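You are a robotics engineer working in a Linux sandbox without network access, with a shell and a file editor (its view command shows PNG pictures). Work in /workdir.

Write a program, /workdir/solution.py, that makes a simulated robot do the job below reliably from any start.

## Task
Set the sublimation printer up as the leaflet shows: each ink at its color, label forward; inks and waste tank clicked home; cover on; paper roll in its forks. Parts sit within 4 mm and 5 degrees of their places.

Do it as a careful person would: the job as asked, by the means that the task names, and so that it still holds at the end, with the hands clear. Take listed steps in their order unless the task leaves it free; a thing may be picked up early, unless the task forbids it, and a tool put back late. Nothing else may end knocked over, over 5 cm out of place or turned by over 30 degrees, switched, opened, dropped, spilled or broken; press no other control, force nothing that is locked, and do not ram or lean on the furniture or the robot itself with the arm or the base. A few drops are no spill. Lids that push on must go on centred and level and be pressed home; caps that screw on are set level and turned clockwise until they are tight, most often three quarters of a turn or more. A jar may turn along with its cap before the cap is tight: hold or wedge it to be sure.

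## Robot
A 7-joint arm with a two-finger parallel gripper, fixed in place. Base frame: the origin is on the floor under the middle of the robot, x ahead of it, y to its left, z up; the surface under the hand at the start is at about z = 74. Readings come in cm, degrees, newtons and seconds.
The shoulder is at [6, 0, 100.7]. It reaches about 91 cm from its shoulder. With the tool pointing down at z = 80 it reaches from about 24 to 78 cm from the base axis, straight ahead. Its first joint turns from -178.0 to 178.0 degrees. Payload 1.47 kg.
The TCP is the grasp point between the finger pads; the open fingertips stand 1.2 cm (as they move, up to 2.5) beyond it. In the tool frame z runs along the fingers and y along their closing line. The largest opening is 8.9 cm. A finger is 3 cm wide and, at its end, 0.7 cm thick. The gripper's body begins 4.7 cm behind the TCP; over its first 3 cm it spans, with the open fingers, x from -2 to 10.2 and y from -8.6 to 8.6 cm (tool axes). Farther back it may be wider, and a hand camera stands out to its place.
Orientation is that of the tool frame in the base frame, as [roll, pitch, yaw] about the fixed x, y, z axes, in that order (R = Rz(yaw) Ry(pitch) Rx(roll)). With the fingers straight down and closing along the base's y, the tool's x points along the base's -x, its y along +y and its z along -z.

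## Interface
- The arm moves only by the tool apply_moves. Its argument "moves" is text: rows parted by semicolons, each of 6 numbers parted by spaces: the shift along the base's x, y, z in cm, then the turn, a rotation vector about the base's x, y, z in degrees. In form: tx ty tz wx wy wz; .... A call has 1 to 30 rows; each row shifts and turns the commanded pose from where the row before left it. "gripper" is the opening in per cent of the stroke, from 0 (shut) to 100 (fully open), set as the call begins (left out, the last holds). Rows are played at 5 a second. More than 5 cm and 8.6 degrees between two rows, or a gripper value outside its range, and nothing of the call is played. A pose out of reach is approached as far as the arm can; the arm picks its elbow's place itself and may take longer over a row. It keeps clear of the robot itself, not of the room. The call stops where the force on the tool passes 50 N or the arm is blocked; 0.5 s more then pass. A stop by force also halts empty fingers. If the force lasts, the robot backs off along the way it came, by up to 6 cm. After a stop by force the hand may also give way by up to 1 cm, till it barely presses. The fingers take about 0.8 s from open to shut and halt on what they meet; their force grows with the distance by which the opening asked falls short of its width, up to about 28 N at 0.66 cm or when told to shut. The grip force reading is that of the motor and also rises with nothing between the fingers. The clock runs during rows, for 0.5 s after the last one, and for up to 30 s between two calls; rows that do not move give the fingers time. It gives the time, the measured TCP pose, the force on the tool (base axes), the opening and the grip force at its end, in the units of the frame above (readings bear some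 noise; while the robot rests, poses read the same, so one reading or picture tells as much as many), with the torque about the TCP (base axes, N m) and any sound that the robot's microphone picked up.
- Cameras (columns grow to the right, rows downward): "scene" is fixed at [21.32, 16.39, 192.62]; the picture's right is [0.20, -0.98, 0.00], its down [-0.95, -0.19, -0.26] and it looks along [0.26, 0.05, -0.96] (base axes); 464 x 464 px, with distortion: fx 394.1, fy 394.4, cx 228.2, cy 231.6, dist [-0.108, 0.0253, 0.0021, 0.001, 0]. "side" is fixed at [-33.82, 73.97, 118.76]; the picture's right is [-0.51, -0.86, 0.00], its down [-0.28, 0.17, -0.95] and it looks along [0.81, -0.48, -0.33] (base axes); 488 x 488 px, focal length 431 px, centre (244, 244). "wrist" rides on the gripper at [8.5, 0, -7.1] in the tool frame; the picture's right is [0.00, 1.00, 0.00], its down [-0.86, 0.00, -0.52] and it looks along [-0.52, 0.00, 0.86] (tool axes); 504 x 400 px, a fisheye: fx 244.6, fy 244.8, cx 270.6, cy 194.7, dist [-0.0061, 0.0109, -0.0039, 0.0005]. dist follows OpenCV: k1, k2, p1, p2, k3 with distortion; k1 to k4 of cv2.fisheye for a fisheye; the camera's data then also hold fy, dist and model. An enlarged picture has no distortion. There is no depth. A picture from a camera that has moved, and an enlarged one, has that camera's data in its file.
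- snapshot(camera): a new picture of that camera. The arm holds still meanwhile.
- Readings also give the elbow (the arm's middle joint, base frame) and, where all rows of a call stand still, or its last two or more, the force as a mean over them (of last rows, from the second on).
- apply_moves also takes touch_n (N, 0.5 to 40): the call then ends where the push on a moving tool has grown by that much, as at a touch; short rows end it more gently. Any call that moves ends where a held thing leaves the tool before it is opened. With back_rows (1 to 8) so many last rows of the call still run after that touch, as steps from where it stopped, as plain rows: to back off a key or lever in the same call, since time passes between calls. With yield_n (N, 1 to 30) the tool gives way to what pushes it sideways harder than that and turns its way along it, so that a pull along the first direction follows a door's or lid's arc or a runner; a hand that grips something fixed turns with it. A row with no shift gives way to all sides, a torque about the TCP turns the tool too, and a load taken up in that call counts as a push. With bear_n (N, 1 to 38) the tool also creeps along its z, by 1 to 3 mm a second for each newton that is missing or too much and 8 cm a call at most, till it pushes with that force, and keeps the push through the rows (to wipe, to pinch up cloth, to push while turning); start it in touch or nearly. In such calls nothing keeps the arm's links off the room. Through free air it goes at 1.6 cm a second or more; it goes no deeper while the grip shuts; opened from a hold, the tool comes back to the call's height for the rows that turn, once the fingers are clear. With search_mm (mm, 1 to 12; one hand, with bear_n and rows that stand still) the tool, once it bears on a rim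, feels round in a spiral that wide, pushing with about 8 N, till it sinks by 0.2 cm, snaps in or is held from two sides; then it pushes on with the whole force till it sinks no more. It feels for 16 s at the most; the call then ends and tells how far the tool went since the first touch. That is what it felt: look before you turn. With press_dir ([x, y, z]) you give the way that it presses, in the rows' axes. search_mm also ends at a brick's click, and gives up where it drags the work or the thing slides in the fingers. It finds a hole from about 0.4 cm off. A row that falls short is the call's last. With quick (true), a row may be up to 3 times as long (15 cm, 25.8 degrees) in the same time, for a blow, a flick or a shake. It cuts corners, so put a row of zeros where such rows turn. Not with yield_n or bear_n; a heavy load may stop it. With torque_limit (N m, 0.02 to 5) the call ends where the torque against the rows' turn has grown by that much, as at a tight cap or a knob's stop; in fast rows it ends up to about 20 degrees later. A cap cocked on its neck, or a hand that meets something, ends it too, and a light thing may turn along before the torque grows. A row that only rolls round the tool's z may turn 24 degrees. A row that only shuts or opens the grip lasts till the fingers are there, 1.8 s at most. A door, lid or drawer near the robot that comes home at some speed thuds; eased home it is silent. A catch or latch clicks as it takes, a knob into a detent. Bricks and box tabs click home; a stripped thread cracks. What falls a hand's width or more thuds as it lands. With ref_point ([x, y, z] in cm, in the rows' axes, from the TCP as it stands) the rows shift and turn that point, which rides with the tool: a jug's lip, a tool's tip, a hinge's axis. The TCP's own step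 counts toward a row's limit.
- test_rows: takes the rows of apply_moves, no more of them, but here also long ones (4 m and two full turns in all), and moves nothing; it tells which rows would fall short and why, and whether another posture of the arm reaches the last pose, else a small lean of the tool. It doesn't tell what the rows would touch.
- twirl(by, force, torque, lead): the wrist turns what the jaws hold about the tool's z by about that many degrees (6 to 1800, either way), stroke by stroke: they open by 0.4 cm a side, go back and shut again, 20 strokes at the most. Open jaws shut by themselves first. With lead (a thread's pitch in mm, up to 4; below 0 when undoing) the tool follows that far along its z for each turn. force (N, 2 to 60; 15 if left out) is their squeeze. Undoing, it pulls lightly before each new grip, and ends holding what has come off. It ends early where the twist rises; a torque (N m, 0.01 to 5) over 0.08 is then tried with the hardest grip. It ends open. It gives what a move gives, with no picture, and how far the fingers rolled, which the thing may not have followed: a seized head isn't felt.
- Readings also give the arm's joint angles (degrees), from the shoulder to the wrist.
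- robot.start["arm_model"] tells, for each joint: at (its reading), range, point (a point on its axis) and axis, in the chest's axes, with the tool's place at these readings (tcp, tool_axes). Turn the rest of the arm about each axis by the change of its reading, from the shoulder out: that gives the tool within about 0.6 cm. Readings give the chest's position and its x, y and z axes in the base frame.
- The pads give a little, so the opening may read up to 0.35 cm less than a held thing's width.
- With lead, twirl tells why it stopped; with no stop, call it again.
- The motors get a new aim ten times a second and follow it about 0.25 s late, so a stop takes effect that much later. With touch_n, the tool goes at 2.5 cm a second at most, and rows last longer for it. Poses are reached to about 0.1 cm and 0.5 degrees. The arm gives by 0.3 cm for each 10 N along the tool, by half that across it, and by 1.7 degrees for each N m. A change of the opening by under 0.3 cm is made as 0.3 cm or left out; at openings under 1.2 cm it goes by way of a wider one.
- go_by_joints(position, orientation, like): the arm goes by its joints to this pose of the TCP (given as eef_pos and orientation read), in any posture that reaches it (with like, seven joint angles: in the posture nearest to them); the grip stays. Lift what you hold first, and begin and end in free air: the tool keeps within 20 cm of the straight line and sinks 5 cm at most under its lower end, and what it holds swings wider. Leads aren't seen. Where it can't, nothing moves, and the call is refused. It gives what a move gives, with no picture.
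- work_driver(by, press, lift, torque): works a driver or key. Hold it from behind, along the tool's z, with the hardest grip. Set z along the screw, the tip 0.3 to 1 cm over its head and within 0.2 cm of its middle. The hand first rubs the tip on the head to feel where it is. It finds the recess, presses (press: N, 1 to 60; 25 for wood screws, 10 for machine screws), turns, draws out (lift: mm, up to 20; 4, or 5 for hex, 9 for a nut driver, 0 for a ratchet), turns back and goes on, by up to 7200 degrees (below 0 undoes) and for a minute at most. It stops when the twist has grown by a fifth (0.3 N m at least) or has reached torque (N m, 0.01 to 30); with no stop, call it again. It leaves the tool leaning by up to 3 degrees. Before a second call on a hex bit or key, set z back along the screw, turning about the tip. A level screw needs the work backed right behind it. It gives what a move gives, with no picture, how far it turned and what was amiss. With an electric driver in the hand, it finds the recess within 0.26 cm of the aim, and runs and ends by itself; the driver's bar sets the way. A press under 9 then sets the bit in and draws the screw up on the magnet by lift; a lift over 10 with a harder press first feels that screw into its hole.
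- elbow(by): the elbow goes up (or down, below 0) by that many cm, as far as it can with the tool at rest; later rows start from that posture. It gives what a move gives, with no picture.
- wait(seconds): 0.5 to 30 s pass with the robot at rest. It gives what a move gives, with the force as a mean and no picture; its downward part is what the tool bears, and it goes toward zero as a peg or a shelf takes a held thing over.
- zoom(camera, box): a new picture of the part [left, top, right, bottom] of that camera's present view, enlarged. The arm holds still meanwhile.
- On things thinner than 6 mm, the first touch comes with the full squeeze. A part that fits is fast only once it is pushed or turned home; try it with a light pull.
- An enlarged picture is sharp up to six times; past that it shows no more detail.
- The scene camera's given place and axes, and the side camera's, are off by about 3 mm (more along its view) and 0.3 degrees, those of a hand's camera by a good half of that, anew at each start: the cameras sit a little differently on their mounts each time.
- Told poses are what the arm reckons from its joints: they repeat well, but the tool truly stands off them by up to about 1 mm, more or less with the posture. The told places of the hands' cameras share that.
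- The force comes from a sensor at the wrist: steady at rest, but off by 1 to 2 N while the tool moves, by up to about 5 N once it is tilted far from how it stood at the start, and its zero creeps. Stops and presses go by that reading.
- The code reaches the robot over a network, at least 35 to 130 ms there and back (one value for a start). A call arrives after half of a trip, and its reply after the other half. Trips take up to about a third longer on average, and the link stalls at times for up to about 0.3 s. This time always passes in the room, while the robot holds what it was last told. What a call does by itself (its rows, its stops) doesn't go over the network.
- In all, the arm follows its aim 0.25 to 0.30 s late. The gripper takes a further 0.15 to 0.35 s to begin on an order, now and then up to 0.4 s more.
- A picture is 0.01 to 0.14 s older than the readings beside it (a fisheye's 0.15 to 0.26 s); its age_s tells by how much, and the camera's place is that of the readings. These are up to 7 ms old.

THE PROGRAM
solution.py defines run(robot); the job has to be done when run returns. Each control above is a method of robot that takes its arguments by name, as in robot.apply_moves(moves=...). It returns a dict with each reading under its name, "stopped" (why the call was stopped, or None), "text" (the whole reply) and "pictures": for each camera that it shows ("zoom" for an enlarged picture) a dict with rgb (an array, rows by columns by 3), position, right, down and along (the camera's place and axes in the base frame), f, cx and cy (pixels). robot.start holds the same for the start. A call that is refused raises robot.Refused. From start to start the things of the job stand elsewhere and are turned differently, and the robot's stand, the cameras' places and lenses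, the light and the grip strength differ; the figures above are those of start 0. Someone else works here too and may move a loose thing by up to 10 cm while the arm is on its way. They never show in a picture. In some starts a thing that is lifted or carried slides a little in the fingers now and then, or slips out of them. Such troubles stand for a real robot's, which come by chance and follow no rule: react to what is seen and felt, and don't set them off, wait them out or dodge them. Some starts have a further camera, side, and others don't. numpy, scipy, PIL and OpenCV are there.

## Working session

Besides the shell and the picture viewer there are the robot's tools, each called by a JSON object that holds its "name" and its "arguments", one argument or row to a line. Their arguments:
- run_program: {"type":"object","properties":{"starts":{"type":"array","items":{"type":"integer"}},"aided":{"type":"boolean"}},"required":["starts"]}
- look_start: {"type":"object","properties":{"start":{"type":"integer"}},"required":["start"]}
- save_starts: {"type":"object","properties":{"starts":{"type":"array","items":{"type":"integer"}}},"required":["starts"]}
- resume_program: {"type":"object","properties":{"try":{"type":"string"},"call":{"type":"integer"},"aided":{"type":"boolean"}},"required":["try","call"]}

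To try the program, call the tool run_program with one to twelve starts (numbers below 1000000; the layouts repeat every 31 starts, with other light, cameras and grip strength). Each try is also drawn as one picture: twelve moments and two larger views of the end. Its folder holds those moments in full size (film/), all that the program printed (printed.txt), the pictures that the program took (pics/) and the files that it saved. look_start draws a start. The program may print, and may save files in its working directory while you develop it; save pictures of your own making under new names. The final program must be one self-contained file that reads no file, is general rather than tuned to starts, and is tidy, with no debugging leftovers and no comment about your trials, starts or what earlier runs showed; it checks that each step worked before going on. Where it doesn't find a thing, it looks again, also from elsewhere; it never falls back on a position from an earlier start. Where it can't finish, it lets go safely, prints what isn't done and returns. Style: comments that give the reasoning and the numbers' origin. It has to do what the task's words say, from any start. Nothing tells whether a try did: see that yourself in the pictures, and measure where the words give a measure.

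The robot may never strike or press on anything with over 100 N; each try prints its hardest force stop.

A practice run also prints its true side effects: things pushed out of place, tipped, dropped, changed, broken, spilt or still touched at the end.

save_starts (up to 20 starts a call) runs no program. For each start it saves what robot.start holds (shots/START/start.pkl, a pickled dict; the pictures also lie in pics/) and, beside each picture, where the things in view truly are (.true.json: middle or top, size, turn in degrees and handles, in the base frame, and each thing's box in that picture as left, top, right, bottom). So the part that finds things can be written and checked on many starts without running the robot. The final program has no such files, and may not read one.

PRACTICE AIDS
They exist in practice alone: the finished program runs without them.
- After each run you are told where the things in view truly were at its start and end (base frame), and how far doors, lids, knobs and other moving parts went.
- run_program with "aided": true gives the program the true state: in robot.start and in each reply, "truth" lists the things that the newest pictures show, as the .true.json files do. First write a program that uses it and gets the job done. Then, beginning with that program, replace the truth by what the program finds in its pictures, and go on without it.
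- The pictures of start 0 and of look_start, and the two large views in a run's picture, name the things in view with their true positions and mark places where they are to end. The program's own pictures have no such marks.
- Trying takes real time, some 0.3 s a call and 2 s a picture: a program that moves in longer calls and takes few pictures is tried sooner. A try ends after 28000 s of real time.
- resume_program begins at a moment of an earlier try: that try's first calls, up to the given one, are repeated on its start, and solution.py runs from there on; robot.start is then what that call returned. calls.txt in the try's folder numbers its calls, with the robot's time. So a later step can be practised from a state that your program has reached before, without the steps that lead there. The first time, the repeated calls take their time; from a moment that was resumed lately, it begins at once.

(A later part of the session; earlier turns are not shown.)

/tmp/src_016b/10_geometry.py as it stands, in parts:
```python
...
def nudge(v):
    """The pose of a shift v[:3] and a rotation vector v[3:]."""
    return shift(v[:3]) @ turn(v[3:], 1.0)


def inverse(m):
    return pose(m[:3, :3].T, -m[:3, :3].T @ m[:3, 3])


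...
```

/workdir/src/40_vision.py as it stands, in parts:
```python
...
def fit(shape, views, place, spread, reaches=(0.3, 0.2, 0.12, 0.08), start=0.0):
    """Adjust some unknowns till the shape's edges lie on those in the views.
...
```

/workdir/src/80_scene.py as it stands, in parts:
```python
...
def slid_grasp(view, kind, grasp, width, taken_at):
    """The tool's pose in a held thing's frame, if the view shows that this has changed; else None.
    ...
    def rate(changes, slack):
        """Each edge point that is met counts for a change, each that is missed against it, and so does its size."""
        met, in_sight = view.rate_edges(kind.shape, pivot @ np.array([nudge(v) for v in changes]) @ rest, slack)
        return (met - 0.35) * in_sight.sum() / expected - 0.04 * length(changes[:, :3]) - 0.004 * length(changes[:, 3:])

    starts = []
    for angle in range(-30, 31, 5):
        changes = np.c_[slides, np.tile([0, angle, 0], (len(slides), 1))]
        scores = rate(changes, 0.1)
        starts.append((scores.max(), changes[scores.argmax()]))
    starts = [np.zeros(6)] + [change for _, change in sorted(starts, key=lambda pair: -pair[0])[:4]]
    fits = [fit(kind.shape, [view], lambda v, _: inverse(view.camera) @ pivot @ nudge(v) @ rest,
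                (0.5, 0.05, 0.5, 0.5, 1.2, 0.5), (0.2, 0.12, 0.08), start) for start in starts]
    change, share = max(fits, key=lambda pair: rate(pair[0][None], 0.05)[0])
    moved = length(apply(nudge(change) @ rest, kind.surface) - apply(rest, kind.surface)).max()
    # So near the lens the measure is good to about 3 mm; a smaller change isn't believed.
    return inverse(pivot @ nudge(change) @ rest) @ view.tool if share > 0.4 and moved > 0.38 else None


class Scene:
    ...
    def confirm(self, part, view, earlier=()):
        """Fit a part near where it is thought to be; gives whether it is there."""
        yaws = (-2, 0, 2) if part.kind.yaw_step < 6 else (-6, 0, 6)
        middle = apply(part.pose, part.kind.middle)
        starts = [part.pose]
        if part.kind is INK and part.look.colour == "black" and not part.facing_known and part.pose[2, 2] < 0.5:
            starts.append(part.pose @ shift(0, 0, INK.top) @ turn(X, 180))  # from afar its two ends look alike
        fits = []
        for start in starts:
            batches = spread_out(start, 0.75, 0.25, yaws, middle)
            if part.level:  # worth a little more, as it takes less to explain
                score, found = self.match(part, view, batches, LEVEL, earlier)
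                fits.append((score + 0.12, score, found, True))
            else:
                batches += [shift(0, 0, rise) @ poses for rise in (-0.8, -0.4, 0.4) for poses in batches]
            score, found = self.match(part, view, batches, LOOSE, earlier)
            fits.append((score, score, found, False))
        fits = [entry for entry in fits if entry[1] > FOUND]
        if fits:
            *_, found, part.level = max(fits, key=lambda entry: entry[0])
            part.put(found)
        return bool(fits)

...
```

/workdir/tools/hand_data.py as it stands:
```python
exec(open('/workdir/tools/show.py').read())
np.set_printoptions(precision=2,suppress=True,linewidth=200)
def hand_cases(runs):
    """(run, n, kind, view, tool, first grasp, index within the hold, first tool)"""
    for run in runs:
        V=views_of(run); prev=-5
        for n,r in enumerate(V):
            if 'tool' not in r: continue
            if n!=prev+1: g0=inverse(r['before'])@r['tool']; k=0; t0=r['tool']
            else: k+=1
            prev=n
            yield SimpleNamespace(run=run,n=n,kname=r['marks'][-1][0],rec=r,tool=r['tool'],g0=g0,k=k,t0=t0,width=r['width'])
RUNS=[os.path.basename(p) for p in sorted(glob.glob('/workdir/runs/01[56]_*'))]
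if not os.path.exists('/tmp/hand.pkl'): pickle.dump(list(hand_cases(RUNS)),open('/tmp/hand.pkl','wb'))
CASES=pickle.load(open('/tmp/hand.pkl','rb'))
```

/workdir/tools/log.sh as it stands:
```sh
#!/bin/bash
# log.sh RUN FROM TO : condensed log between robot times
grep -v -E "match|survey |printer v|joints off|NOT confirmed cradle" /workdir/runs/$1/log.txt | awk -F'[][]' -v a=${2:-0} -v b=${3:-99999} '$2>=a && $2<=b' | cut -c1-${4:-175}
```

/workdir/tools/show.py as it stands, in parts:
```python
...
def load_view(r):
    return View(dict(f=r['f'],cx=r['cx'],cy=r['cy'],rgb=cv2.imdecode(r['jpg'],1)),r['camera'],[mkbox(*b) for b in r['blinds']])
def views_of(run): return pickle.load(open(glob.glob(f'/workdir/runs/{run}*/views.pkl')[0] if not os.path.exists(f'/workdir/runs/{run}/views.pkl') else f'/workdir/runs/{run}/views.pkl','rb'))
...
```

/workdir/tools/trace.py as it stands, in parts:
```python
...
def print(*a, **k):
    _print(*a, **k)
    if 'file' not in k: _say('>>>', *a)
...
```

```bash
cd /workdir && tools/log.sh 020_start17 540 900; echo; tools/log.sh 020_start8 490 720
```

```text
[547] SET_DOWN 
[555]     carried (1, 4, 19) (0, 2, 19) (0, 0, 19) (-1, -1, 23) (-2, -3, 23) (-3, -5, 23)
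[556]   in hand v43 [0. 0. 0. 0. 0. 0.] w 5.00
[565]     apply_moves z 89.26 F [0.1 0.5 0.4] w 5.00  stopped in row 14: the force on the tool
[568] ADVANCE yellow ink
[573]   label True [-4.96 -5.01 10.16  0.22  0.47 -0.47]
[573]   offset yellow ink [-0.14  0.19  2.56] 0.7 deg
[573] PRESS yellow ink
[573]   offset yellow ink [-0.14  0.19  2.56] 0.7 deg
[582]     apply_moves z 93.21 F [-0.3  0.3 -0.1] w 0.00  stopped in row 7: the force on the tool 
[585]     apply_moves z 92.59 F [-2.6  0.4  9. ] w 0.00  
[586]     apply_moves z 92.52 F [-3.7  0.5 14.7] w 0.00  
[587]     apply_moves z 92.47 F [-3.9  0.4 19.9] w 0.00  
[588]     apply_moves z 92.36 F [-4.6  0.6 25.3] w 0.00  
[589]     apply_moves z 91.70 F [-0.2  0.6 19.3] w 0.00  
[590]     apply_moves z 91.24 F [ 0.   0.  17.7] w 0.00  
[591]     apply_moves z 90.89 F [-0.8 -0.2 20.4] w 0.00 snap 
[594] ADVANCE cover
[601] TAKE cover
[601] PLAN cover 68 cost 1.8 w 1.3 lean 0/0 drop 0.0 home [18. 34.  6. 73. -3. 73. 91.] [  8. -19.   0. 133.   0.  66.  98.]
[632] SET_DOWN 
[638]     carried (-24, 12, 20) (-20, 8, 27) (-17, 3, 27) (-13, -1, 27) (-9, -5, 27) (-9, -5, 24)
[640]   in hand v47 [0. 0. 0. 0. 0. 0.] w 1.32
[644]     apply_moves z 97.04 F [-0.2  0.  -1.2] w 1.32  stopped in row 4: the force on the tool 
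[646]   in hand v48 [0. 0. 0. 0. 0. 0.] w 1.32
[651]     apply_moves z 97.03 F [-0.6  0.   0. ] w 1.27  stopped in row 4: the force on the tool 
[653]   in hand v49 [0. 0. 0. 0. 0. 0.] w 1.27
[656]     apply_moves z 97.03 F [-0.5 -0.4 -0.1] w 1.27  stopped in row 4: the force on the tool 
[659]   in hand v50 [0. 0. 0. 0. 0. 0.] w 1.27
[662]     apply_moves z 97.01 F [ 0.  -0.1  0.4] w 1.27  stopped in row 4: the force on the tool 
[664]   in hand v51 [0. 0. 0. 0. 0. 0.] w 1.27
[668]     apply_moves z 96.98 F [-0.5 -0.2  0.4] w 1.27  stopped in row 4: the force on the tool 
[670]   in hand v52 [0. 0. 0. 0. 0. 0.] w 1.27
[673]     apply_moves z 96.95 F [ 0.3 -0.1  0.9] w 1.27  stopped in row 4: the force on the tool 
[675]   in hand v53 [-0.82  0.    1.16 -0.04 -0.33  0.02] w 1.27
[677]     carried (-8, -5, 25)
[682]     apply_moves z 97.39 F [-0.6  0.3  0.5] w 1.27  stopped in row 7: the force on the tool 
[683] >>> cover: it doesn't go in
[683] RECOVER 
[692]     carried (-9, -5, 29) (-13, -1, 29) (-17, 3, 28) (-20, 8, 27) (-24, 12, 26) (-28, 16, 25) (-28, 16, 21)
[701]     apply_moves z 82.23 F [-0.7 -0.3  0.6] w 0.00  stopped in row 28: the held thing left t
[701] >>> cover: stopped in row 28: the held thing left the tool; the commanded pose is now the measured one
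[701] RECOVER 
[704] SURVEY
[708] ADVANCE cover
[719] TAKE cover
[719] PLAN cover 70 cost 1.7 w 1.3 lean 0/0 drop 0.0 home [18. 34.  6. 73. -3. 73. 92.] [  8. -19.   0. 133.   0.  66.  98.]
[746] SET_DOWN 
[754]     carried (-24, 12, 21) (-20, 8, 27) (-17, 3, 27) (-13, -1, 27) (-9, -5, 27) (-9, -5, 24)
[755]   in hand v63 [0. 0. 0. 0. 0. 0.] w 1.32
[757]     apply_moves z 97.61 F [-0.2  0.3 -0.3] w 1.32  stopped in row 3: the force on the tool 
[757] >>> cover: the hand met something
[757] RECOVER 
[766]     carried (-13, -1, 26) (-17, 4, 26) (-20, 8, 26) (-24, 12, 26) (-27, 16, 21)
[771]     apply_moves z 89.07 F [-3.1 -0.3  0.3] w 1.32  stopped in row 14: the force on the tool
[774] SURVEY
[777]   NOT confirmed cover
[777] ADVANCE cover
[789] TAKE cover
[789] PLAN cover 80 cost 1.8 w 1.3 lean 1/0 drop 0.0 home [ 20.  36.   7.  81.  -4.  63. 113.] [  8. -19.   0. 133.   0.  66.  98.]
[816]     apply_moves z 89.90 F [-0.3  0.2  0.1] w 0.00 thud stopped in row 6: the held thing left th
[816] >>> cover: stopped in row 6: the held thing left the tool; the commanded pose is now the measured one
[816] RECOVER 
[818] SURVEY
[822] ADVANCE cover
[833] TAKE cover
[833] PLAN cover 59 cost 1.7 w 1.3 lean 0/0 drop 0.0 home [ 24.  22.   4. 102.  -2.  56. 148.] [  8. -19.   0. 133.   0.  66.  98.]
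[856] SET_DOWN 
[864]     carried (-30, 7, 22) (-26, 5, 24) (-22, 2, 26) (-18, 0, 28) (-13, -3, 30) (-9, -5, 32) (-9, -5, 24)
[865]   in hand v82 [0. 0. 0. 0. 0. 0.] w 1.27
[873]     apply_moves z 92.16 F [-0.1  0.1  0. ] w 1.27  stopped in row 23: the force on the tool
[877] ADVANCE cover
[881]   offset cover [-0.02  0.13  0.  ] 0.3 deg
[881] ADVANCE waste tank
[886] TAKE waste tank
[886] PLAN waste tank 319 cost 1.3 w 1.4 lean 0/0 drop 0.8 home [-38.  17.   4. 110.  -1.  53.  78.] [-26. -10.   1. 133.   0.  58.  66.]

[492]     apply_moves z 93.29 F [ 0.5 -0.3  0. ] w 0.00  stopped in row 6: the force on the tool 
[495]     apply_moves z 93.21 F [-0.6 -0.6  9.2] w 0.00  
[497]     apply_moves z 92.59 F [-1.9 -1.8 12.2] w 0.00  
[498]     apply_moves z 92.52 F [-1.3 -2.1 16.7] w 0.00  
[499]     apply_moves z 92.47 F [-2.3 -2.2 21.3] w 0.00  
[500]     apply_moves z 92.37 F [-2.1 -1.1 25. ] w 0.00  
[501]     apply_moves z 91.29 F [ 0.3 -0.3 16. ] w 0.00  
[502]     apply_moves z 90.93 F [ 0.8 -0.1 16. ] w 0.00 snap 
[504] ADVANCE cover
[509] TAKE cover
[509] PLAN cover 26 cost 2.6 w 6.8 lean 15/15 drop 0.0 home [ 61.  64.  -3.  41. -13.  75.  91.] [ 49.  14.  -5. 103. -15.  63.  97.]
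[537] SET_DOWN 
[546]     carried (-26, 4, 19) (-23, 0, 21) (-19, -3, 23) (-16, -6, 25) (-13, -10, 27) (-10, -13, 29) (-9, -5, 21)
[547]   in hand v35 [0. 0. 0. 0. 0. 0.] w 6.79
[554]     apply_moves z 88.87 F [ 1.7 -0.6 -1.6] w 6.79  stopped in row 22: the force on the tool
[557]   in hand v36 [0. 0. 0. 0. 0. 0.] w 6.79
[565]     apply_moves z 88.98 F [ 0.6  0.2 -0.1] w 6.79  stopped in row 22: the force on the tool
[568]   in hand v37 [0. 0. 0. 0. 0. 0.] w 6.79
[576]     apply_moves z 89.00 F [ 0.8  0.  -0.1] w 6.79  stopped in row 21: the force on the tool
[579]   in hand v38 [0. 0. 0. 0. 0. 0.] w 6.79
[586]     apply_moves z 89.03 F [ 2.8  1.3 -1.2] w 6.79  stopped in row 22: the force on the tool
[589]   in hand v39 [0. 0. 0. 0. 0. 0.] w 6.79
[596]     apply_moves z 89.05 F [0.8 0.  0.6] w 6.79  stopped in row 22: the force on the tool
[599]   in hand v40 [0. 0. 0. 0. 0. 0.] w 6.79
[608]     apply_moves z 88.91 F [ 0.7  0.  -0.2] w 6.79  stopped in row 22: the force on the tool
[610]   in hand v41 [0. 0. 0. 0. 0. 0.] w 6.79
[616]     apply_moves z 91.95 F [1.3 0.2 0.3] w 6.79  stopped in row 10: the force on the tool
[617] >>> cover: it doesn't go in
[617] RECOVER 
[626]     carried (-11, -17, 37) (-14, -14, 35) (-16, -11, 32) (-19, -7, 30) (-22, -4, 28) (-25, 0, 26) (-28, 12, 10)
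[634]     apply_moves z 77.79 F [ 1.   0.3 -0.4] w 6.79  stopped in row 19: the force on the tool
[637] SURVEY
[642] ADVANCE cover
[652] TAKE cover
[652] PLAN cover 23 cost 2.7 w 6.8 lean 15/15 drop 0.0 home [ 61.  64.  -3.  39. -12.  76.  91.] [ 49.  14.  -5. 103. -15.  63.  97.]
[679] SET_DOWN 
[688]     carried (-25, 0, 27) (-22, -4, 29) (-19, -7, 31) (-16, -11, 33) (-13, -14, 35) (-10, -17, 37) (-9, -5, 21)
[689]   in hand v51 [0. 0. 0. 0. 0. 0.] w 6.79
[696]     apply_moves z 88.14 F [0.6 0.1 0.5] w 6.79  stopped in row 25: the force on the tool
[699] ADVANCE cover
[704]   offset cover [ 0.04 -0.09 -0.12] 0.3 deg
[704] ADVANCE waste tank
[708] TAKE waste tank
[708] PLAN waste tank 408 cost 1.3 w 1.4 lean 0/0 drop 0.8 home [ -2.  32.   5.  88.  -3.  60. 124.] [15. 27.  4. 85. -2. 68. 65.]
```

```bash
cd /workdir && cat tools/show.py; python tools/show.py 020_start17 46 47 48 52 53 63 64 81 82
```

```text
"""show.py run [view numbers...] -> /tmp/a.png"""
exec(open('/workdir/tools/lib.py').read())
def mkbox(h,f): return Box(*[(-a,a) for a in h],f)
def load_view(r):
    return View(dict(f=r['f'],cx=r['cx'],cy=r['cy'],rgb=cv2.imdecode(r['jpg'],1)),r['camera'],[mkbox(*b) for b in r['blinds']])
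def views_of(run): return pickle.load(open(glob.glob(f'/workdir/runs/{run}*/views.pkl')[0] if not os.path.exists(f'/workdir/runs/{run}/views.pkl') else f'/workdir/runs/{run}/views.pkl','rb'))
if __name__=='__main__' and len(sys.argv)>1 and 'show' in sys.argv[0]:
    V=views_of(sys.argv[1]); ns=[]
    for a in sys.argv[2:]: ns+=list(range(int(a.split('-')[0]),min(len(V),int(a.split('-')[-1])+1)))
    ns=ns or range(len(V)); ims=[]
    size=504 if len(ns)<=6 else 400 if len(ns)<=16 else 260 if len(ns)<=42 else 200
    for n in ns:
        r=V[n]; v=load_view(r); best={}
        for k,name,sc,P in r['marks']:
            if sc>best.get(name,(0.25,))[0]: best[name]=(sc,k,P)
        im=(255*(cv2.imdecode(r['jpg'],1)/255.)**0.75).astype(np.uint8)
        im=draw(v,[(globals()[k].shape,P,(0,255,0) if sc>.45 else (255,0,0)) for sc,k,P in best.values()],im)
        im=cv2.resize(im,(size,size),interpolation=cv2.INTER_AREA)
        cv2.putText(im,f"{n} "+' '.join(f"{a[:3]}{b[0]:.2f}" for a,b in best.items()),(2,13),0,.42,(255,255,0),1,cv2.LINE_AA); ims.append(im)
    save('/tmp/a.png',mont(ims,min(len(ims),1850//size)))
```

View /tmp/a.png

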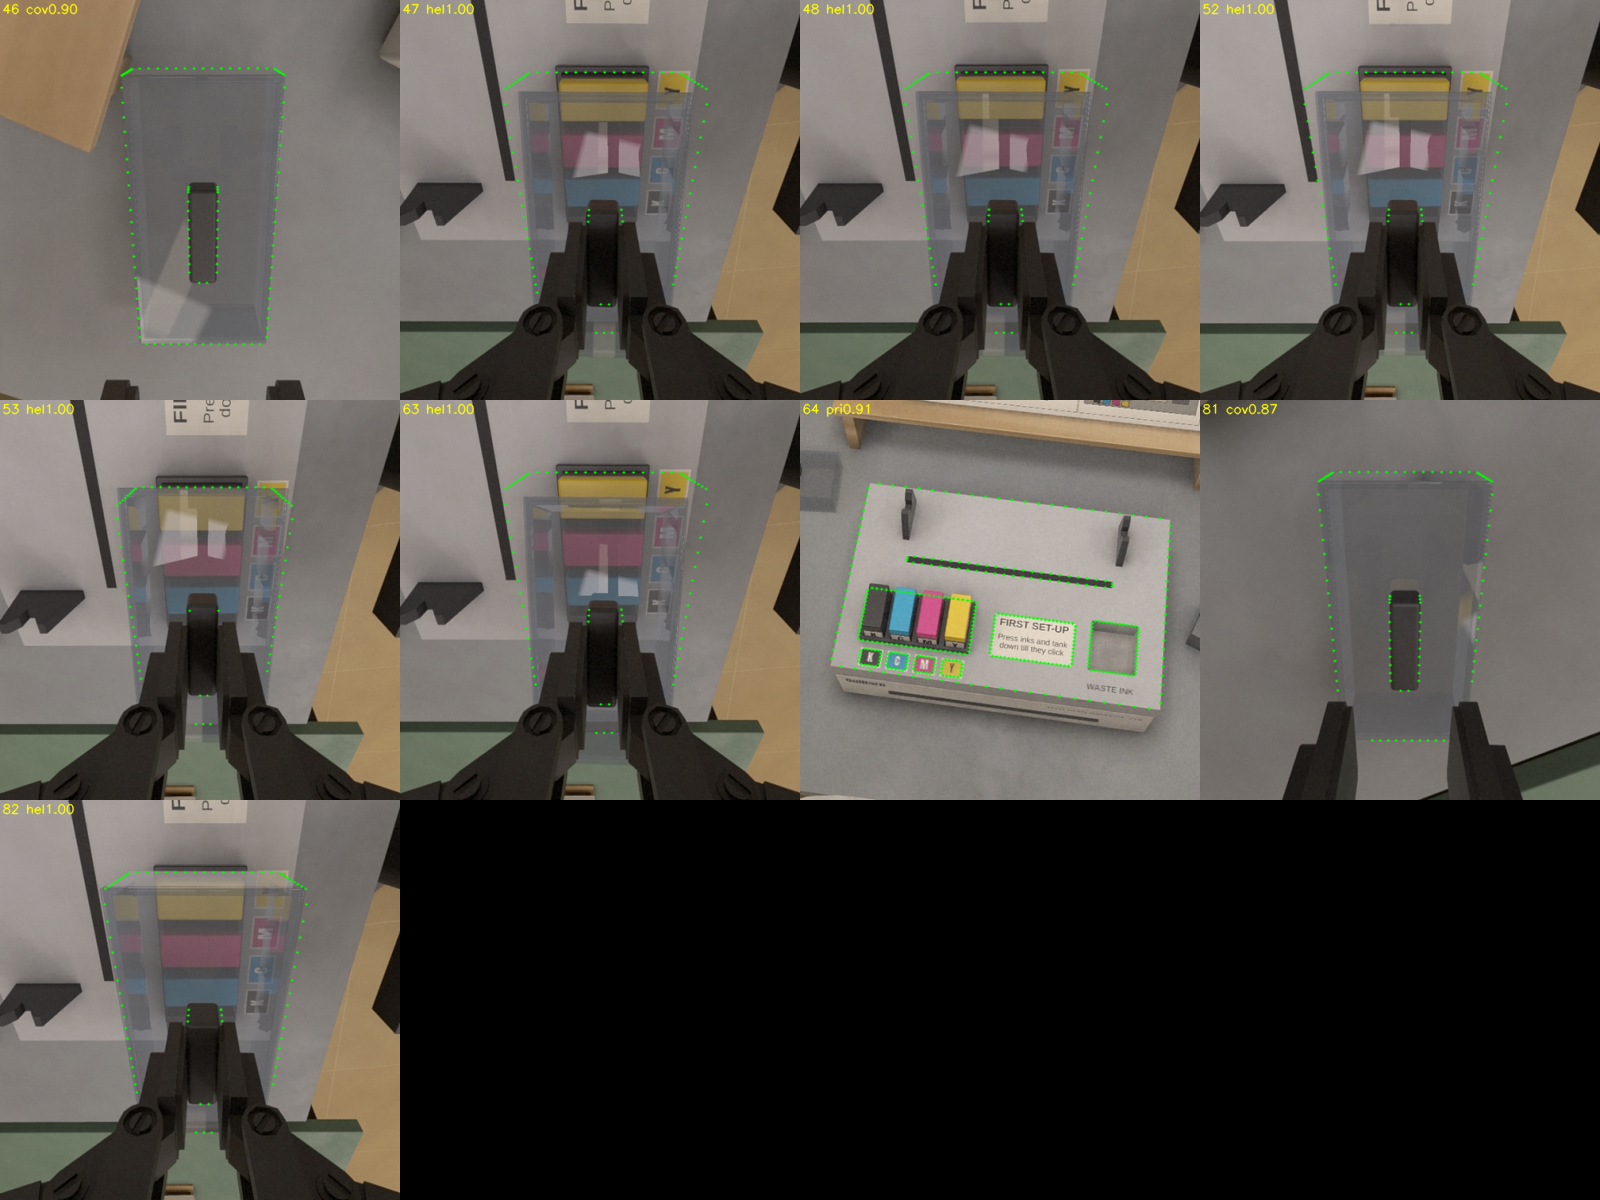

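```bash
cd /workdir && cat /tmp/h3.py; python tools/show.py 020_start8 34 35 36 40 41 50 51 52
```

```text
exec(open('/workdir/tools/hand_data.py').read())
exec(sys.argv[2] if len(sys.argv)>2 else '')
src=open('/workdir/src/80_scene.py').read(); a=src.index('def slid_grasp'); b=src.index('class Scene')
exec(src[a:b].replace('if share > 0.4 and moved > 0.38 else None',',share,moved'))
out=[];txt=[]
for c in CASES:
    if c.kname!=sys.argv[1] or c.k>1 or (c.kname=='INK' and (c.k==0 or abs(c.width-5)>.1 or lean(c.t0)<20)): continue
    v=load_view(c.rec); v.tool=c.tool; K=globals()[c.kname]
    g,share,moved=slid_grasp(v,K,c.g0,c.width,c.t0); d=c.g0@inverse(g); sx=np.sign(c.g0[0,0]) if K is INK else 1
    p=difference(inverse(c.g0),inverse(g))[4]
    out.append((d[0,3]*sx,d[2,3],p,moved)); txt.append(f"{c.run[13-4:]:>3}/{c.n:<3}k{c.k} x{d[0,3]*sx:5.2f} z{d[2,3]:5.2f} p{p:5.1f} sh{share:.2f} m{moved:.2f}")
for i in range(0,len(txt),4): print(' | '.join(txt[i:i+4]))
o=np.array(out); m=(np.abs(o[:,0])<.45)&(np.abs(o[:,1])<.28); print(m.sum(),'mean',o[m].mean(0),'sd',o[m].std(0))
```

View /tmp/a.png

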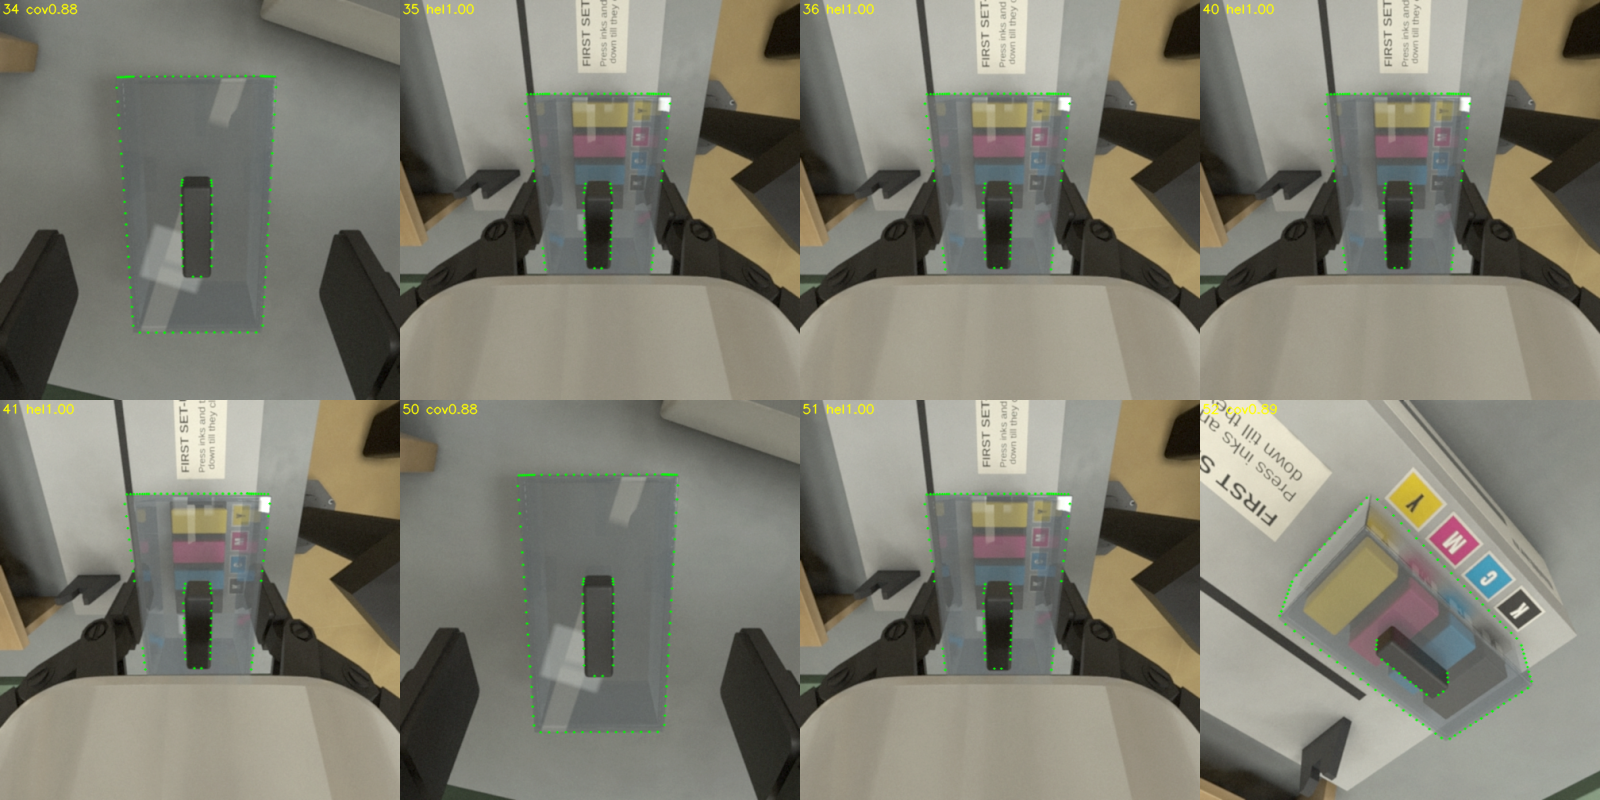

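```bash
cd /workdir && cat tools/hand_data.py; cat > /tmp/h4.py <<'E'
exec(open('/workdir/tools/show.py').read())
np.set_printoptions(precision=2,suppress=True,linewidth=200)
src=open('/workdir/src/80_scene.py').read(); a=src.index('def slid_grasp'); b=src.index('class Scene')
code=src[a:b].replace("    change, share = max(","    for s0,(c,sh) in zip(starts,fits): print('   ',s0[[0,2,4]],'->',c,'share %.2f rate %.2f'%(sh,rate(c[None],0.05)[0]))\n    change, share = max(")
exec(code)
run=sys.argv[1]; V=views_of(run)
for n in map(int,sys.argv[2:]):
    r=V[n]; v=load_view(r); v.tool=r['tool']; K=globals()[r['marks'][0][0]]
    print(n); g=slid_grasp(v,K,inverse(r['before'])@r['tool'],r['width'],r['tool']); print(g is not None)
E
python /tmp/h4.py 020_start17 47 52 53 63 82; python /tmp/h4.py 020_start8 35 36 51
```

```text
exec(open('/workdir/tools/show.py').read())
np.set_printoptions(precision=2,suppress=True,linewidth=200)
def hand_cases(runs):
    """(run, n, kind, view, tool, first grasp, index within the hold, first tool)"""
    for run in runs:
        V=views_of(run); prev=-5
        for n,r in enumerate(V):
            if 'tool' not in r: continue
            if n!=prev+1: g0=inverse(r['before'])@r['tool']; k=0; t0=r['tool']
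            else: k+=1
            prev=n
            yield SimpleNamespace(run=run,n=n,kname=r['marks'][-1][0],rec=r,tool=r['tool'],g0=g0,k=k,t0=t0,width=r['width'])
RUNS=[os.path.basename(p) for p in sorted(glob.glob('/workdir/runs/01[56]_*'))]
if not os.path.exists('/tmp/hand.pkl'): pickle.dump(list(hand_cases(RUNS)),open('/tmp/hand.pkl','wb'))
CASES=pickle.load(open('/tmp/hand.pkl','rb'))
47
    [0. 0. 0.] -> [-0.04 -0.06 -0.    0.17  0.51 -0.19] share 0.46 rate 0.08
    [ -0.    0.2 -10. ] -> [-0.83 -0.01  0.12  0.01 -0.62  0.13] share 0.49 rate -0.04
    [  0.2   0.2 -15. ] -> [-0.36 -0.04  0.12  0.19  1.14 -0.29] share 0.40 rate 0.01
    [-0.4  0.4 -5. ] -> [-0.87  0.01  0.56 -0.06 -1.02  0.07] share 0.49 rate -0.01
    [  0.4   0.2 -20. ] -> [-0.53  0.    0.31 -0.04 -0.4   0.09] share 0.36 rate -0.03
False
52
    [0. 0. 0.] -> [ 0.07 -0.03  0.    0.06 -0.88  0.02] share 0.47 rate 0.09
    [ -0.    0.2 -10. ] -> [-0.86 -0.01  0.37  0.03 -0.53  0.06] share 0.45 rate 0.02
    [  0.2   0.2 -15. ] -> [-0.38 -0.03  0.16  0.1   0.11 -0.19] share 0.52 rate 0.03
    [-0.2  0.6 -5. ] -> [-0.42 -0.    0.37 -0.   -1.18 -0.09] share 0.44 rate 0.02
    [  0.4   0.2 -20. ] -> [-0.51 -0.03  0.24  0.12  0.16 -0.28] share 0.48 rate 0.05
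False
53
    [0. 0. 0.] -> [-0.14 -0.02 -0.07  0.07  0.33 -0.19] share 0.38 rate -0.03
    [ -0.   1. -10.] -> [-0.69 -0.02  0.62  0.11 -0.7   0.07] share 0.44 rate -0.01
    [-0.4  0.8 -5. ] -> [-0.64 -0.02  0.41  0.1  -0.77  0.13] share 0.44 rate -0.01
    [  0.2   0.8 -15. ] -> [-0.35 -0.03  0.78  0.05  0.12 -0.12] share 0.53 rate 0.05
    [-0.8  1.   0. ] -> [-0.81  0.    1.16 -0.04 -0.33  0.02] share 0.62 rate 0.06
True
63
    [0. 0. 0.] -> [ 0.06 -0.04 -0.05  0.13  0.17 -0.1 ] share 0.42 rate 0.07
    [ -0.4   0.8 -10. ] -> [-1.19 -0.    0.78 -0.03 -0.72  0.09] share 0.59 rate -0.00
    [ -0.4   0.4 -15. ] -> [-0.9  -0.01  0.63  0.02 -0.17 -0.07] share 0.40 rate -0.14
    [ -0.2   0.4 -20. ] -> [-1.08 -0.01  0.74  0.08 -0.07 -0.12] share 0.41 rate -0.07
    [ -0.    0.4 -25. ] -> [-1.14 -0.01  0.41  0.   -0.45  0.16] share 0.49 rate -0.08
False
82
    [0. 0. 0.] -> [ 0.03 -0.08 -0.03  0.36  0.34 -0.17] share 0.92 rate 0.29
    [-0. -0.  0.] -> [ 0.03 -0.08 -0.03  0.36  0.34 -0.17] share 0.92 rate 0.29
    [  0.2  -0.  -10. ] -> [-0.69 -0.04  0.13  0.17 -0.32  0.02] share 0.65 rate 0.09
    [-0.2  0.2 -5. ] -> [-0.57 -0.04  0.12  0.15 -0.5   0.11] share 0.67 rate 0.09
    [-0.4  0.2  5. ] -> [-0.07 -0.07  0.08  0.19  1.41 -0.36] share 0.94 rate 0.27
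False
35
    [0. 0. 0.] -> [-0.09  0.03  0.11 -0.03 -0.14  0.24] share 0.93 rate 0.52
    [-0. -0.  0.] -> [-0.09  0.03  0.11 -0.03 -0.14  0.24] share 0.93 rate 0.52
    [-0.2  0.2  5. ] -> [-0.09  0.04  0.11 -0.04 -0.11  0.24] share 0.93 rate 0.52
    [-0.2 -0.  -5. ] -> [-0.09  0.04  0.11 -0.03 -0.12  0.25] share 0.93 rate 0.52
    [ -0.2  -0.  -10. ] -> [-0.09  0.04  0.11 -0.02 -0.14  0.24] share 0.93 rate 0.52
False
36
    [0. 0. 0.] -> [-0.08  0.05  0.09 -0.03 -0.06  0.28] share 0.94 rate 0.53
    [-0. -0.  0.] -> [-0.08  0.05  0.09 -0.03 -0.06  0.28] share 0.94 rate 0.53
    [-0.2  0.2  5. ] -> [-0.09  0.05  0.09 -0.04 -0.01  0.3 ] share 0.94 rate 0.52
    [-0.2 -0.  -5. ] -> [-0.08  0.05  0.1  -0.01 -0.12  0.26] share 0.90 rate 0.52
    [ -0.2  -0.  -10. ] -> [-0.09  0.05  0.09 -0.03 -0.05  0.28] share 0.94 rate 0.53
False
51
    [0. 0. 0.] -> [-0.06  0.04 -0.04  0.04  0.34  0.35] share 0.88 rate 0.52
    [-0. -0.  0.] -> [-0.06  0.04 -0.04  0.04  0.34  0.35] share 0.88 rate 0.52
    [-0.2 -0.   5. ] -> [-0.06  0.04 -0.03  0.03  0.33  0.37] share 0.89 rate 0.52
    [-0.2 -0.  -5. ] -> [-0.06  0.06  0.03 -0.12 -0.23  0.57] share 0.90 rate 0.53
    [ -0.2  -0.  -10. ] -> [-0.06  0.04 -0.03  0.03  0.32  0.36] share 0.88 rate 0.52
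False
```

```bash
cd /workdir && sed -i "s#/workdir/runs/01\[56\]_\*'))#/workdir/runs/0[12][0567]_*')) if os.path.exists(p+'/views.pkl') and '010_' not in p#" tools/hand_data.py && grep -n RUNS= tools/hand_data.py && rm -f /tmp/hand.pkl && cat > /tmp/h5.py <<'E'
exec(open('/workdir/tools/hand_data.py').read())
src=open('/workdir/src/80_scene.py').read(); a=src.index('def slid_grasp'); b=src.index('class Scene')
old=src[a:b].replace('return inverse(pivot @ nudge(change) @ rest) @ view.tool if share > 0.4 and moved > 0.38 else None','return change,share,moved,rate(change[None],0.05)[0]')
exec(old.replace('def slid_grasp','def sg_old'))
new=old.replace('''    fits = [fit(kind.shape, [view], lambda v, _: inverse(view.camera) @ pivot @ nudge(v) @ rest,
                (0.5, 0.05, 0.5, 0.5, 1.2, 0.5), (0.2, 0.12, 0.08), start) for start in starts]
''','''    fits = []
    for start in starts:
        v, share = fit(kind.shape, [view], lambda v, _: inverse(view.camera) @ pivot @ nudge(start + v) @ rest,
                       (0.5, 0.05, 0.5, 0.5, SP, 0.5), (0.2, 0.12, 0.08))
        fits.append((start + v, share))
''')
assert new!=old
SP=float(sys.argv[2]); exec(new.replace('def slid_grasp','def sg_new'))
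for c in CASES:
    if c.kname!=sys.argv[1]: continue
    v=load_view(c.rec); v.tool=c.tool; K=globals()[c.kname]
    o=sg_old(v,K,c.g0,c.width,c.t0); n=sg_new(v,K,c.g0,c.width,c.t0)
    f=lambda r:f"x{r[0][0]:5.2f} z{r[0][2]:5.2f} p{r[0][4]:5.1f} sh{r[1]:.2f} m{r[2]:.2f} r{r[3]:5.2f}"
    if o[2]>.38 or n[2]>.38 or o[1]<.6: print(f"{c.run:>12}/{c.n:<3}k{c.k} w{c.width:.1f}",f(o),'|',f(n))
print(sum(c.kname==sys.argv[1] for c in CASES))
E
python /tmp/h5.py COVER 2; python /tmp/h5.py TANK 2
```

```text
13:RUNS=[os.path.basename(p) for p in sorted(glob.glob('/workdir/runs/0[12][0567]_*')) if os.path.exists(p+'/views.pkl') and '010_' not in p]
  015_start4/118k1 w1.3 x-0.01 z 0.56 p  0.4 sh0.95 m0.62 r 0.33 | x-0.02 z 0.56 p  0.4 sh0.95 m0.62 r 0.33
 016_start13/80 k0 w6.8 x-0.09 z 0.50 p  1.0 sh0.71 m0.63 r 0.65 | x 0.02 z 0.13 p  0.8 sh1.00 m0.24 r 0.78
  016_start7/74 k2 w1.3 x-0.02 z 0.24 p -0.8 sh0.78 m0.36 r-0.04 | x 0.17 z 0.27 p-11.2 sh0.73 m1.77 r-0.03
  016_start7/75 k3 w1.3 x-0.04 z 0.20 p -1.3 sh0.71 m0.39 r-0.04 | x 0.05 z 0.30 p-10.7 sh0.68 m1.80 r 0.08
  016_start7/76 k4 w1.3 x 0.05 z 0.19 p -1.5 sh0.81 m0.38 r-0.06 | x 0.07 z 0.21 p -1.8 sh0.80 m0.44 r-0.05
  016_start7/77 k5 w1.3 x-0.01 z 0.17 p -1.1 sh0.73 m0.33 r-0.07 | x 0.02 z 0.23 p -1.8 sh0.79 m0.48 r-0.08
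  016_start7/78 k6 w1.3 x-0.02 z 0.24 p -1.1 sh0.76 m0.40 r-0.09 | x 0.04 z 0.25 p -2.1 sh0.79 m0.52 r-0.08
  016_start7/80 k8 w1.3 x-0.06 z 0.21 p -1.1 sh0.72 m0.38 r-0.02 | x 0.11 z 0.30 p-11.5 sh0.65 m1.88 r 0.07
  016_start7/81 k9 w1.3 x-0.15 z 0.76 p -1.2 sh0.74 m0.93 r-0.07 | x 0.10 z 0.71 p-10.9 sh0.71 m2.13 r-0.00
  016_start7/82 k10 w1.3 x-0.12 z 0.58 p -1.2 sh0.66 m0.77 r-0.11 | x 0.08 z 0.75 p-10.8 sh0.72 m2.17 r-0.09
  016_start7/83 k11 w1.3 x-0.85 z 1.19 p -1.1 sh0.63 m1.63 r-0.07 | x 0.12 z 0.70 p-10.9 sh0.71 m2.12 r-0.03
  016_start7/84 k12 w1.3 x-0.81 z 0.72 p -0.7 sh0.76 m1.19 r-0.08 | x 0.11 z 0.66 p-10.9 sh0.73 m2.09 r-0.02
  016_start7/85 k13 w1.3 x-0.93 z 1.24 p -0.1 sh0.65 m1.57 r-0.08 | x 0.09 z 0.73 p-10.7 sh0.74 m2.12 r-0.02
  016_start7/86 k14 w1.3 x-0.89 z 1.15 p -0.7 sh0.72 m1.57 r-0.10 | x 0.10 z 0.70 p-10.9 sh0.70 m2.13 r-0.05
  016_start7/87 k15 w1.3 x-0.09 z 0.41 p -1.1 sh0.52 m0.60 r-0.07 | x-0.06 z 0.45 p -1.5 sh0.58 m0.69 r-0.05
  016_start7/88 k16 w1.3 x-0.85 z 1.14 p -1.0 sh0.69 m1.59 r-0.09 | x 0.10 z 0.65 p-10.8 sh0.69 m2.06 r-0.04
  016_start7/89 k17 w1.3 x-0.14 z 0.63 p -1.4 sh0.71 m0.84 r-0.08 | x 0.03 z 0.74 p-10.5 sh0.71 m2.14 r-0.05
  016_start7/90 k18 w1.3 x-0.12 z 0.77 p -1.5 sh0.78 m0.99 r-0.05 | x 0.13 z 0.68 p-11.0 sh0.77 m2.10 r-0.01
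  016_start7/91 k19 w1.3 x-0.18 z 0.81 p -1.3 sh0.74 m1.01 r-0.08 | x 0.09 z 0.72 p-10.9 sh0.73 m2.15 r-0.03
  016_start7/92 k20 w1.3 x-0.87 z 0.71 p -0.0 sh0.61 m1.13 r-0.08 | x-0.05 z 0.75 p -9.6 sh0.76 m2.06 r 0.06
  016_start7/93 k21 w1.3 x-0.19 z 0.68 p -1.2 sh0.79 m0.89 r-0.08 | x 0.08 z 0.71 p-10.8 sh0.73 m2.13 r-0.08
  016_start7/94 k22 w1.3 x-0.77 z 0.75 p -1.2 sh0.72 m1.26 r-0.08 | x 0.10 z 0.69 p-10.1 sh0.59 m2.01 r-0.05
  016_start7/95 k23 w1.3 x-0.77 z 0.75 p -1.1 sh0.78 m1.25 r-0.08 | x-0.08 z 0.48 p -2.0 sh0.55 m0.77 r-0.05
  016_start7/96 k24 w1.3 x-0.84 z 0.80 p -0.7 sh0.76 m1.27 r-0.05 | x-0.07 z 0.66 p -9.3 sh0.64 m1.95 r 0.04
  016_start7/97 k25 w1.3 x-0.11 z 0.55 p -2.3 sh0.79 m0.88 r-0.08 | x 0.09 z 0.66 p-11.1 sh0.80 m2.12 r-0.06
  016_start7/98 k26 w1.3 x-0.89 z 1.17 p -0.6 sh0.68 m1.58 r-0.07 | x 0.11 z 0.66 p-10.1 sh0.68 m1.97 r-0.00
  016_start7/99 k27 w1.3 x-0.82 z 0.79 p -0.5 sh0.78 m1.23 r-0.06 | x 0.11 z 0.70 p-10.8 sh0.76 m2.11 r-0.01
  016_start7/100k28 w1.3 x-0.79 z 0.89 p -1.5 sh0.64 m1.42 r-0.08 | x 0.11 z 0.66 p-11.0 sh0.79 m2.11 r-0.02
  016_start7/101k29 w1.3 x-0.77 z 0.77 p -1.3 sh0.81 m1.30 r-0.10 | x 0.11 z 0.67 p-10.9 sh0.76 m2.10 r-0.05
  016_start7/102k30 w1.3 x-0.89 z 1.17 p -0.8 sh0.82 m1.59 r-0.08 | x 0.11 z 0.68 p-11.0 sh0.79 m2.12 r-0.05
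  016_start7/103k31 w1.3 x-0.87 z 1.16 p -1.0 sh0.75 m1.61 r-0.10 | x 0.09 z 0.68 p-10.8 sh0.74 m2.10 r-0.06
  016_start7/104k32 w1.3 x-0.85 z 1.08 p -1.0 sh0.72 m1.54 r-0.03 | x 0.12 z 0.59 p-10.8 sh0.74 m2.02 r 0.07
  016_start7/105k33 w1.3 x-0.91 z 1.16 p -1.1 sh0.76 m1.65 r-0.07 | x 0.07 z 0.65 p-10.5 sh0.74 m2.04 r-0.03
  016_start7/106k34 w1.3 x-0.80 z 0.77 p -0.8 sh0.84 m1.25 r-0.09 | x 0.12 z 0.65 p-11.0 sh0.78 m2.08 r-0.04
  016_start7/107k35 w1.3 x-0.82 z 0.74 p -0.8 sh0.75 m1.23 r-0.06 | x 0.11 z 0.67 p-11.1 sh0.78 m2.12 r-0.03
  016_start7/108k36 w1.3 x-0.81 z 0.72 p -0.4 sh0.81 m1.15 r-0.09 | x 0.14 z 0.67 p-11.0 sh0.72 m2.09 r-0.01
  016_start7/109k37 w1.3 x-0.79 z 0.77 p -1.0 sh0.80 m1.26 r-0.09 | x 0.11 z 0.70 p-11.0 sh0.86 m2.14 r-0.05
  016_start7/110k38 w1.3 x-0.78 z 0.73 p -1.0 sh0.80 m1.23 r-0.11 | x 0.12 z 0.66 p-10.9 sh0.73 m2.08 r-0.04
 017_start15/54 k0 w6.8 x-0.04 z 0.06 p  0.1 sh0.89 m0.16 r 0.58 | x 0.44 z 0.68 p  8.5 sh0.76 m2.08 r 0.62
 020_start17/47 k0 w1.3 x-0.04 z-0.00 p  0.5 sh0.46 m0.12 r 0.08 | x 0.03 z 0.27 p-10.5 sh0.83 m1.76 r 0.32
 020_start17/48 k1 w1.3 x 0.02 z-0.09 p  0.5 sh0.44 m0.19 r 0.07 | x-0.12 z 0.24 p -8.7 sh0.69 m1.57 r 0.29
 020_start17/49 k2 w1.3 x-0.06 z-0.09 p  1.0 sh0.41 m0.26 r 0.07 | x 0.06 z 0.34 p-10.6 sh0.80 m1.81 r 0.34
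 020_start17/50 k3 w1.3 x-0.03 z-0.05 p  0.9 sh0.44 m0.18 r 0.04 | x-0.09 z 0.26 p -8.7 sh0.69 m1.57 r 0.30
 020_start17/51 k4 w1.3 x-0.06 z-0.09 p  1.2 sh0.46 m0.26 r 0.04 | x-0.07 z 0.22 p -8.9 sh0.73 m1.55 r 0.28
 020_start17/52 k5 w1.3 x 0.07 z 0.00 p -0.9 sh0.47 m0.12 r 0.09 | x 0.08 z 0.22 p-11.0 sh0.89 m1.77 r 0.25
 020_start17/53 k6 w1.3 x-0.81 z 1.16 p -0.3 sh0.62 m1.46 r 0.06 | x 0.08 z 0.78 p -9.7 sh1.00 m2.05 r 0.42
 020_start17/63 k0 w1.3 x 0.06 z-0.05 p  0.2 sh0.42 m0.12 r 0.07 | x-0.20 z 0.62 p-11.6 sh0.73 m2.34 r 0.27
 020_start18/35 k0 w1.3 x-0.00 z 0.19 p  0.1 sh0.87 m0.25 r 0.28 | x 0.25 z-0.01 p-11.3 sh0.71 m1.58 r 0.29
83
25
```

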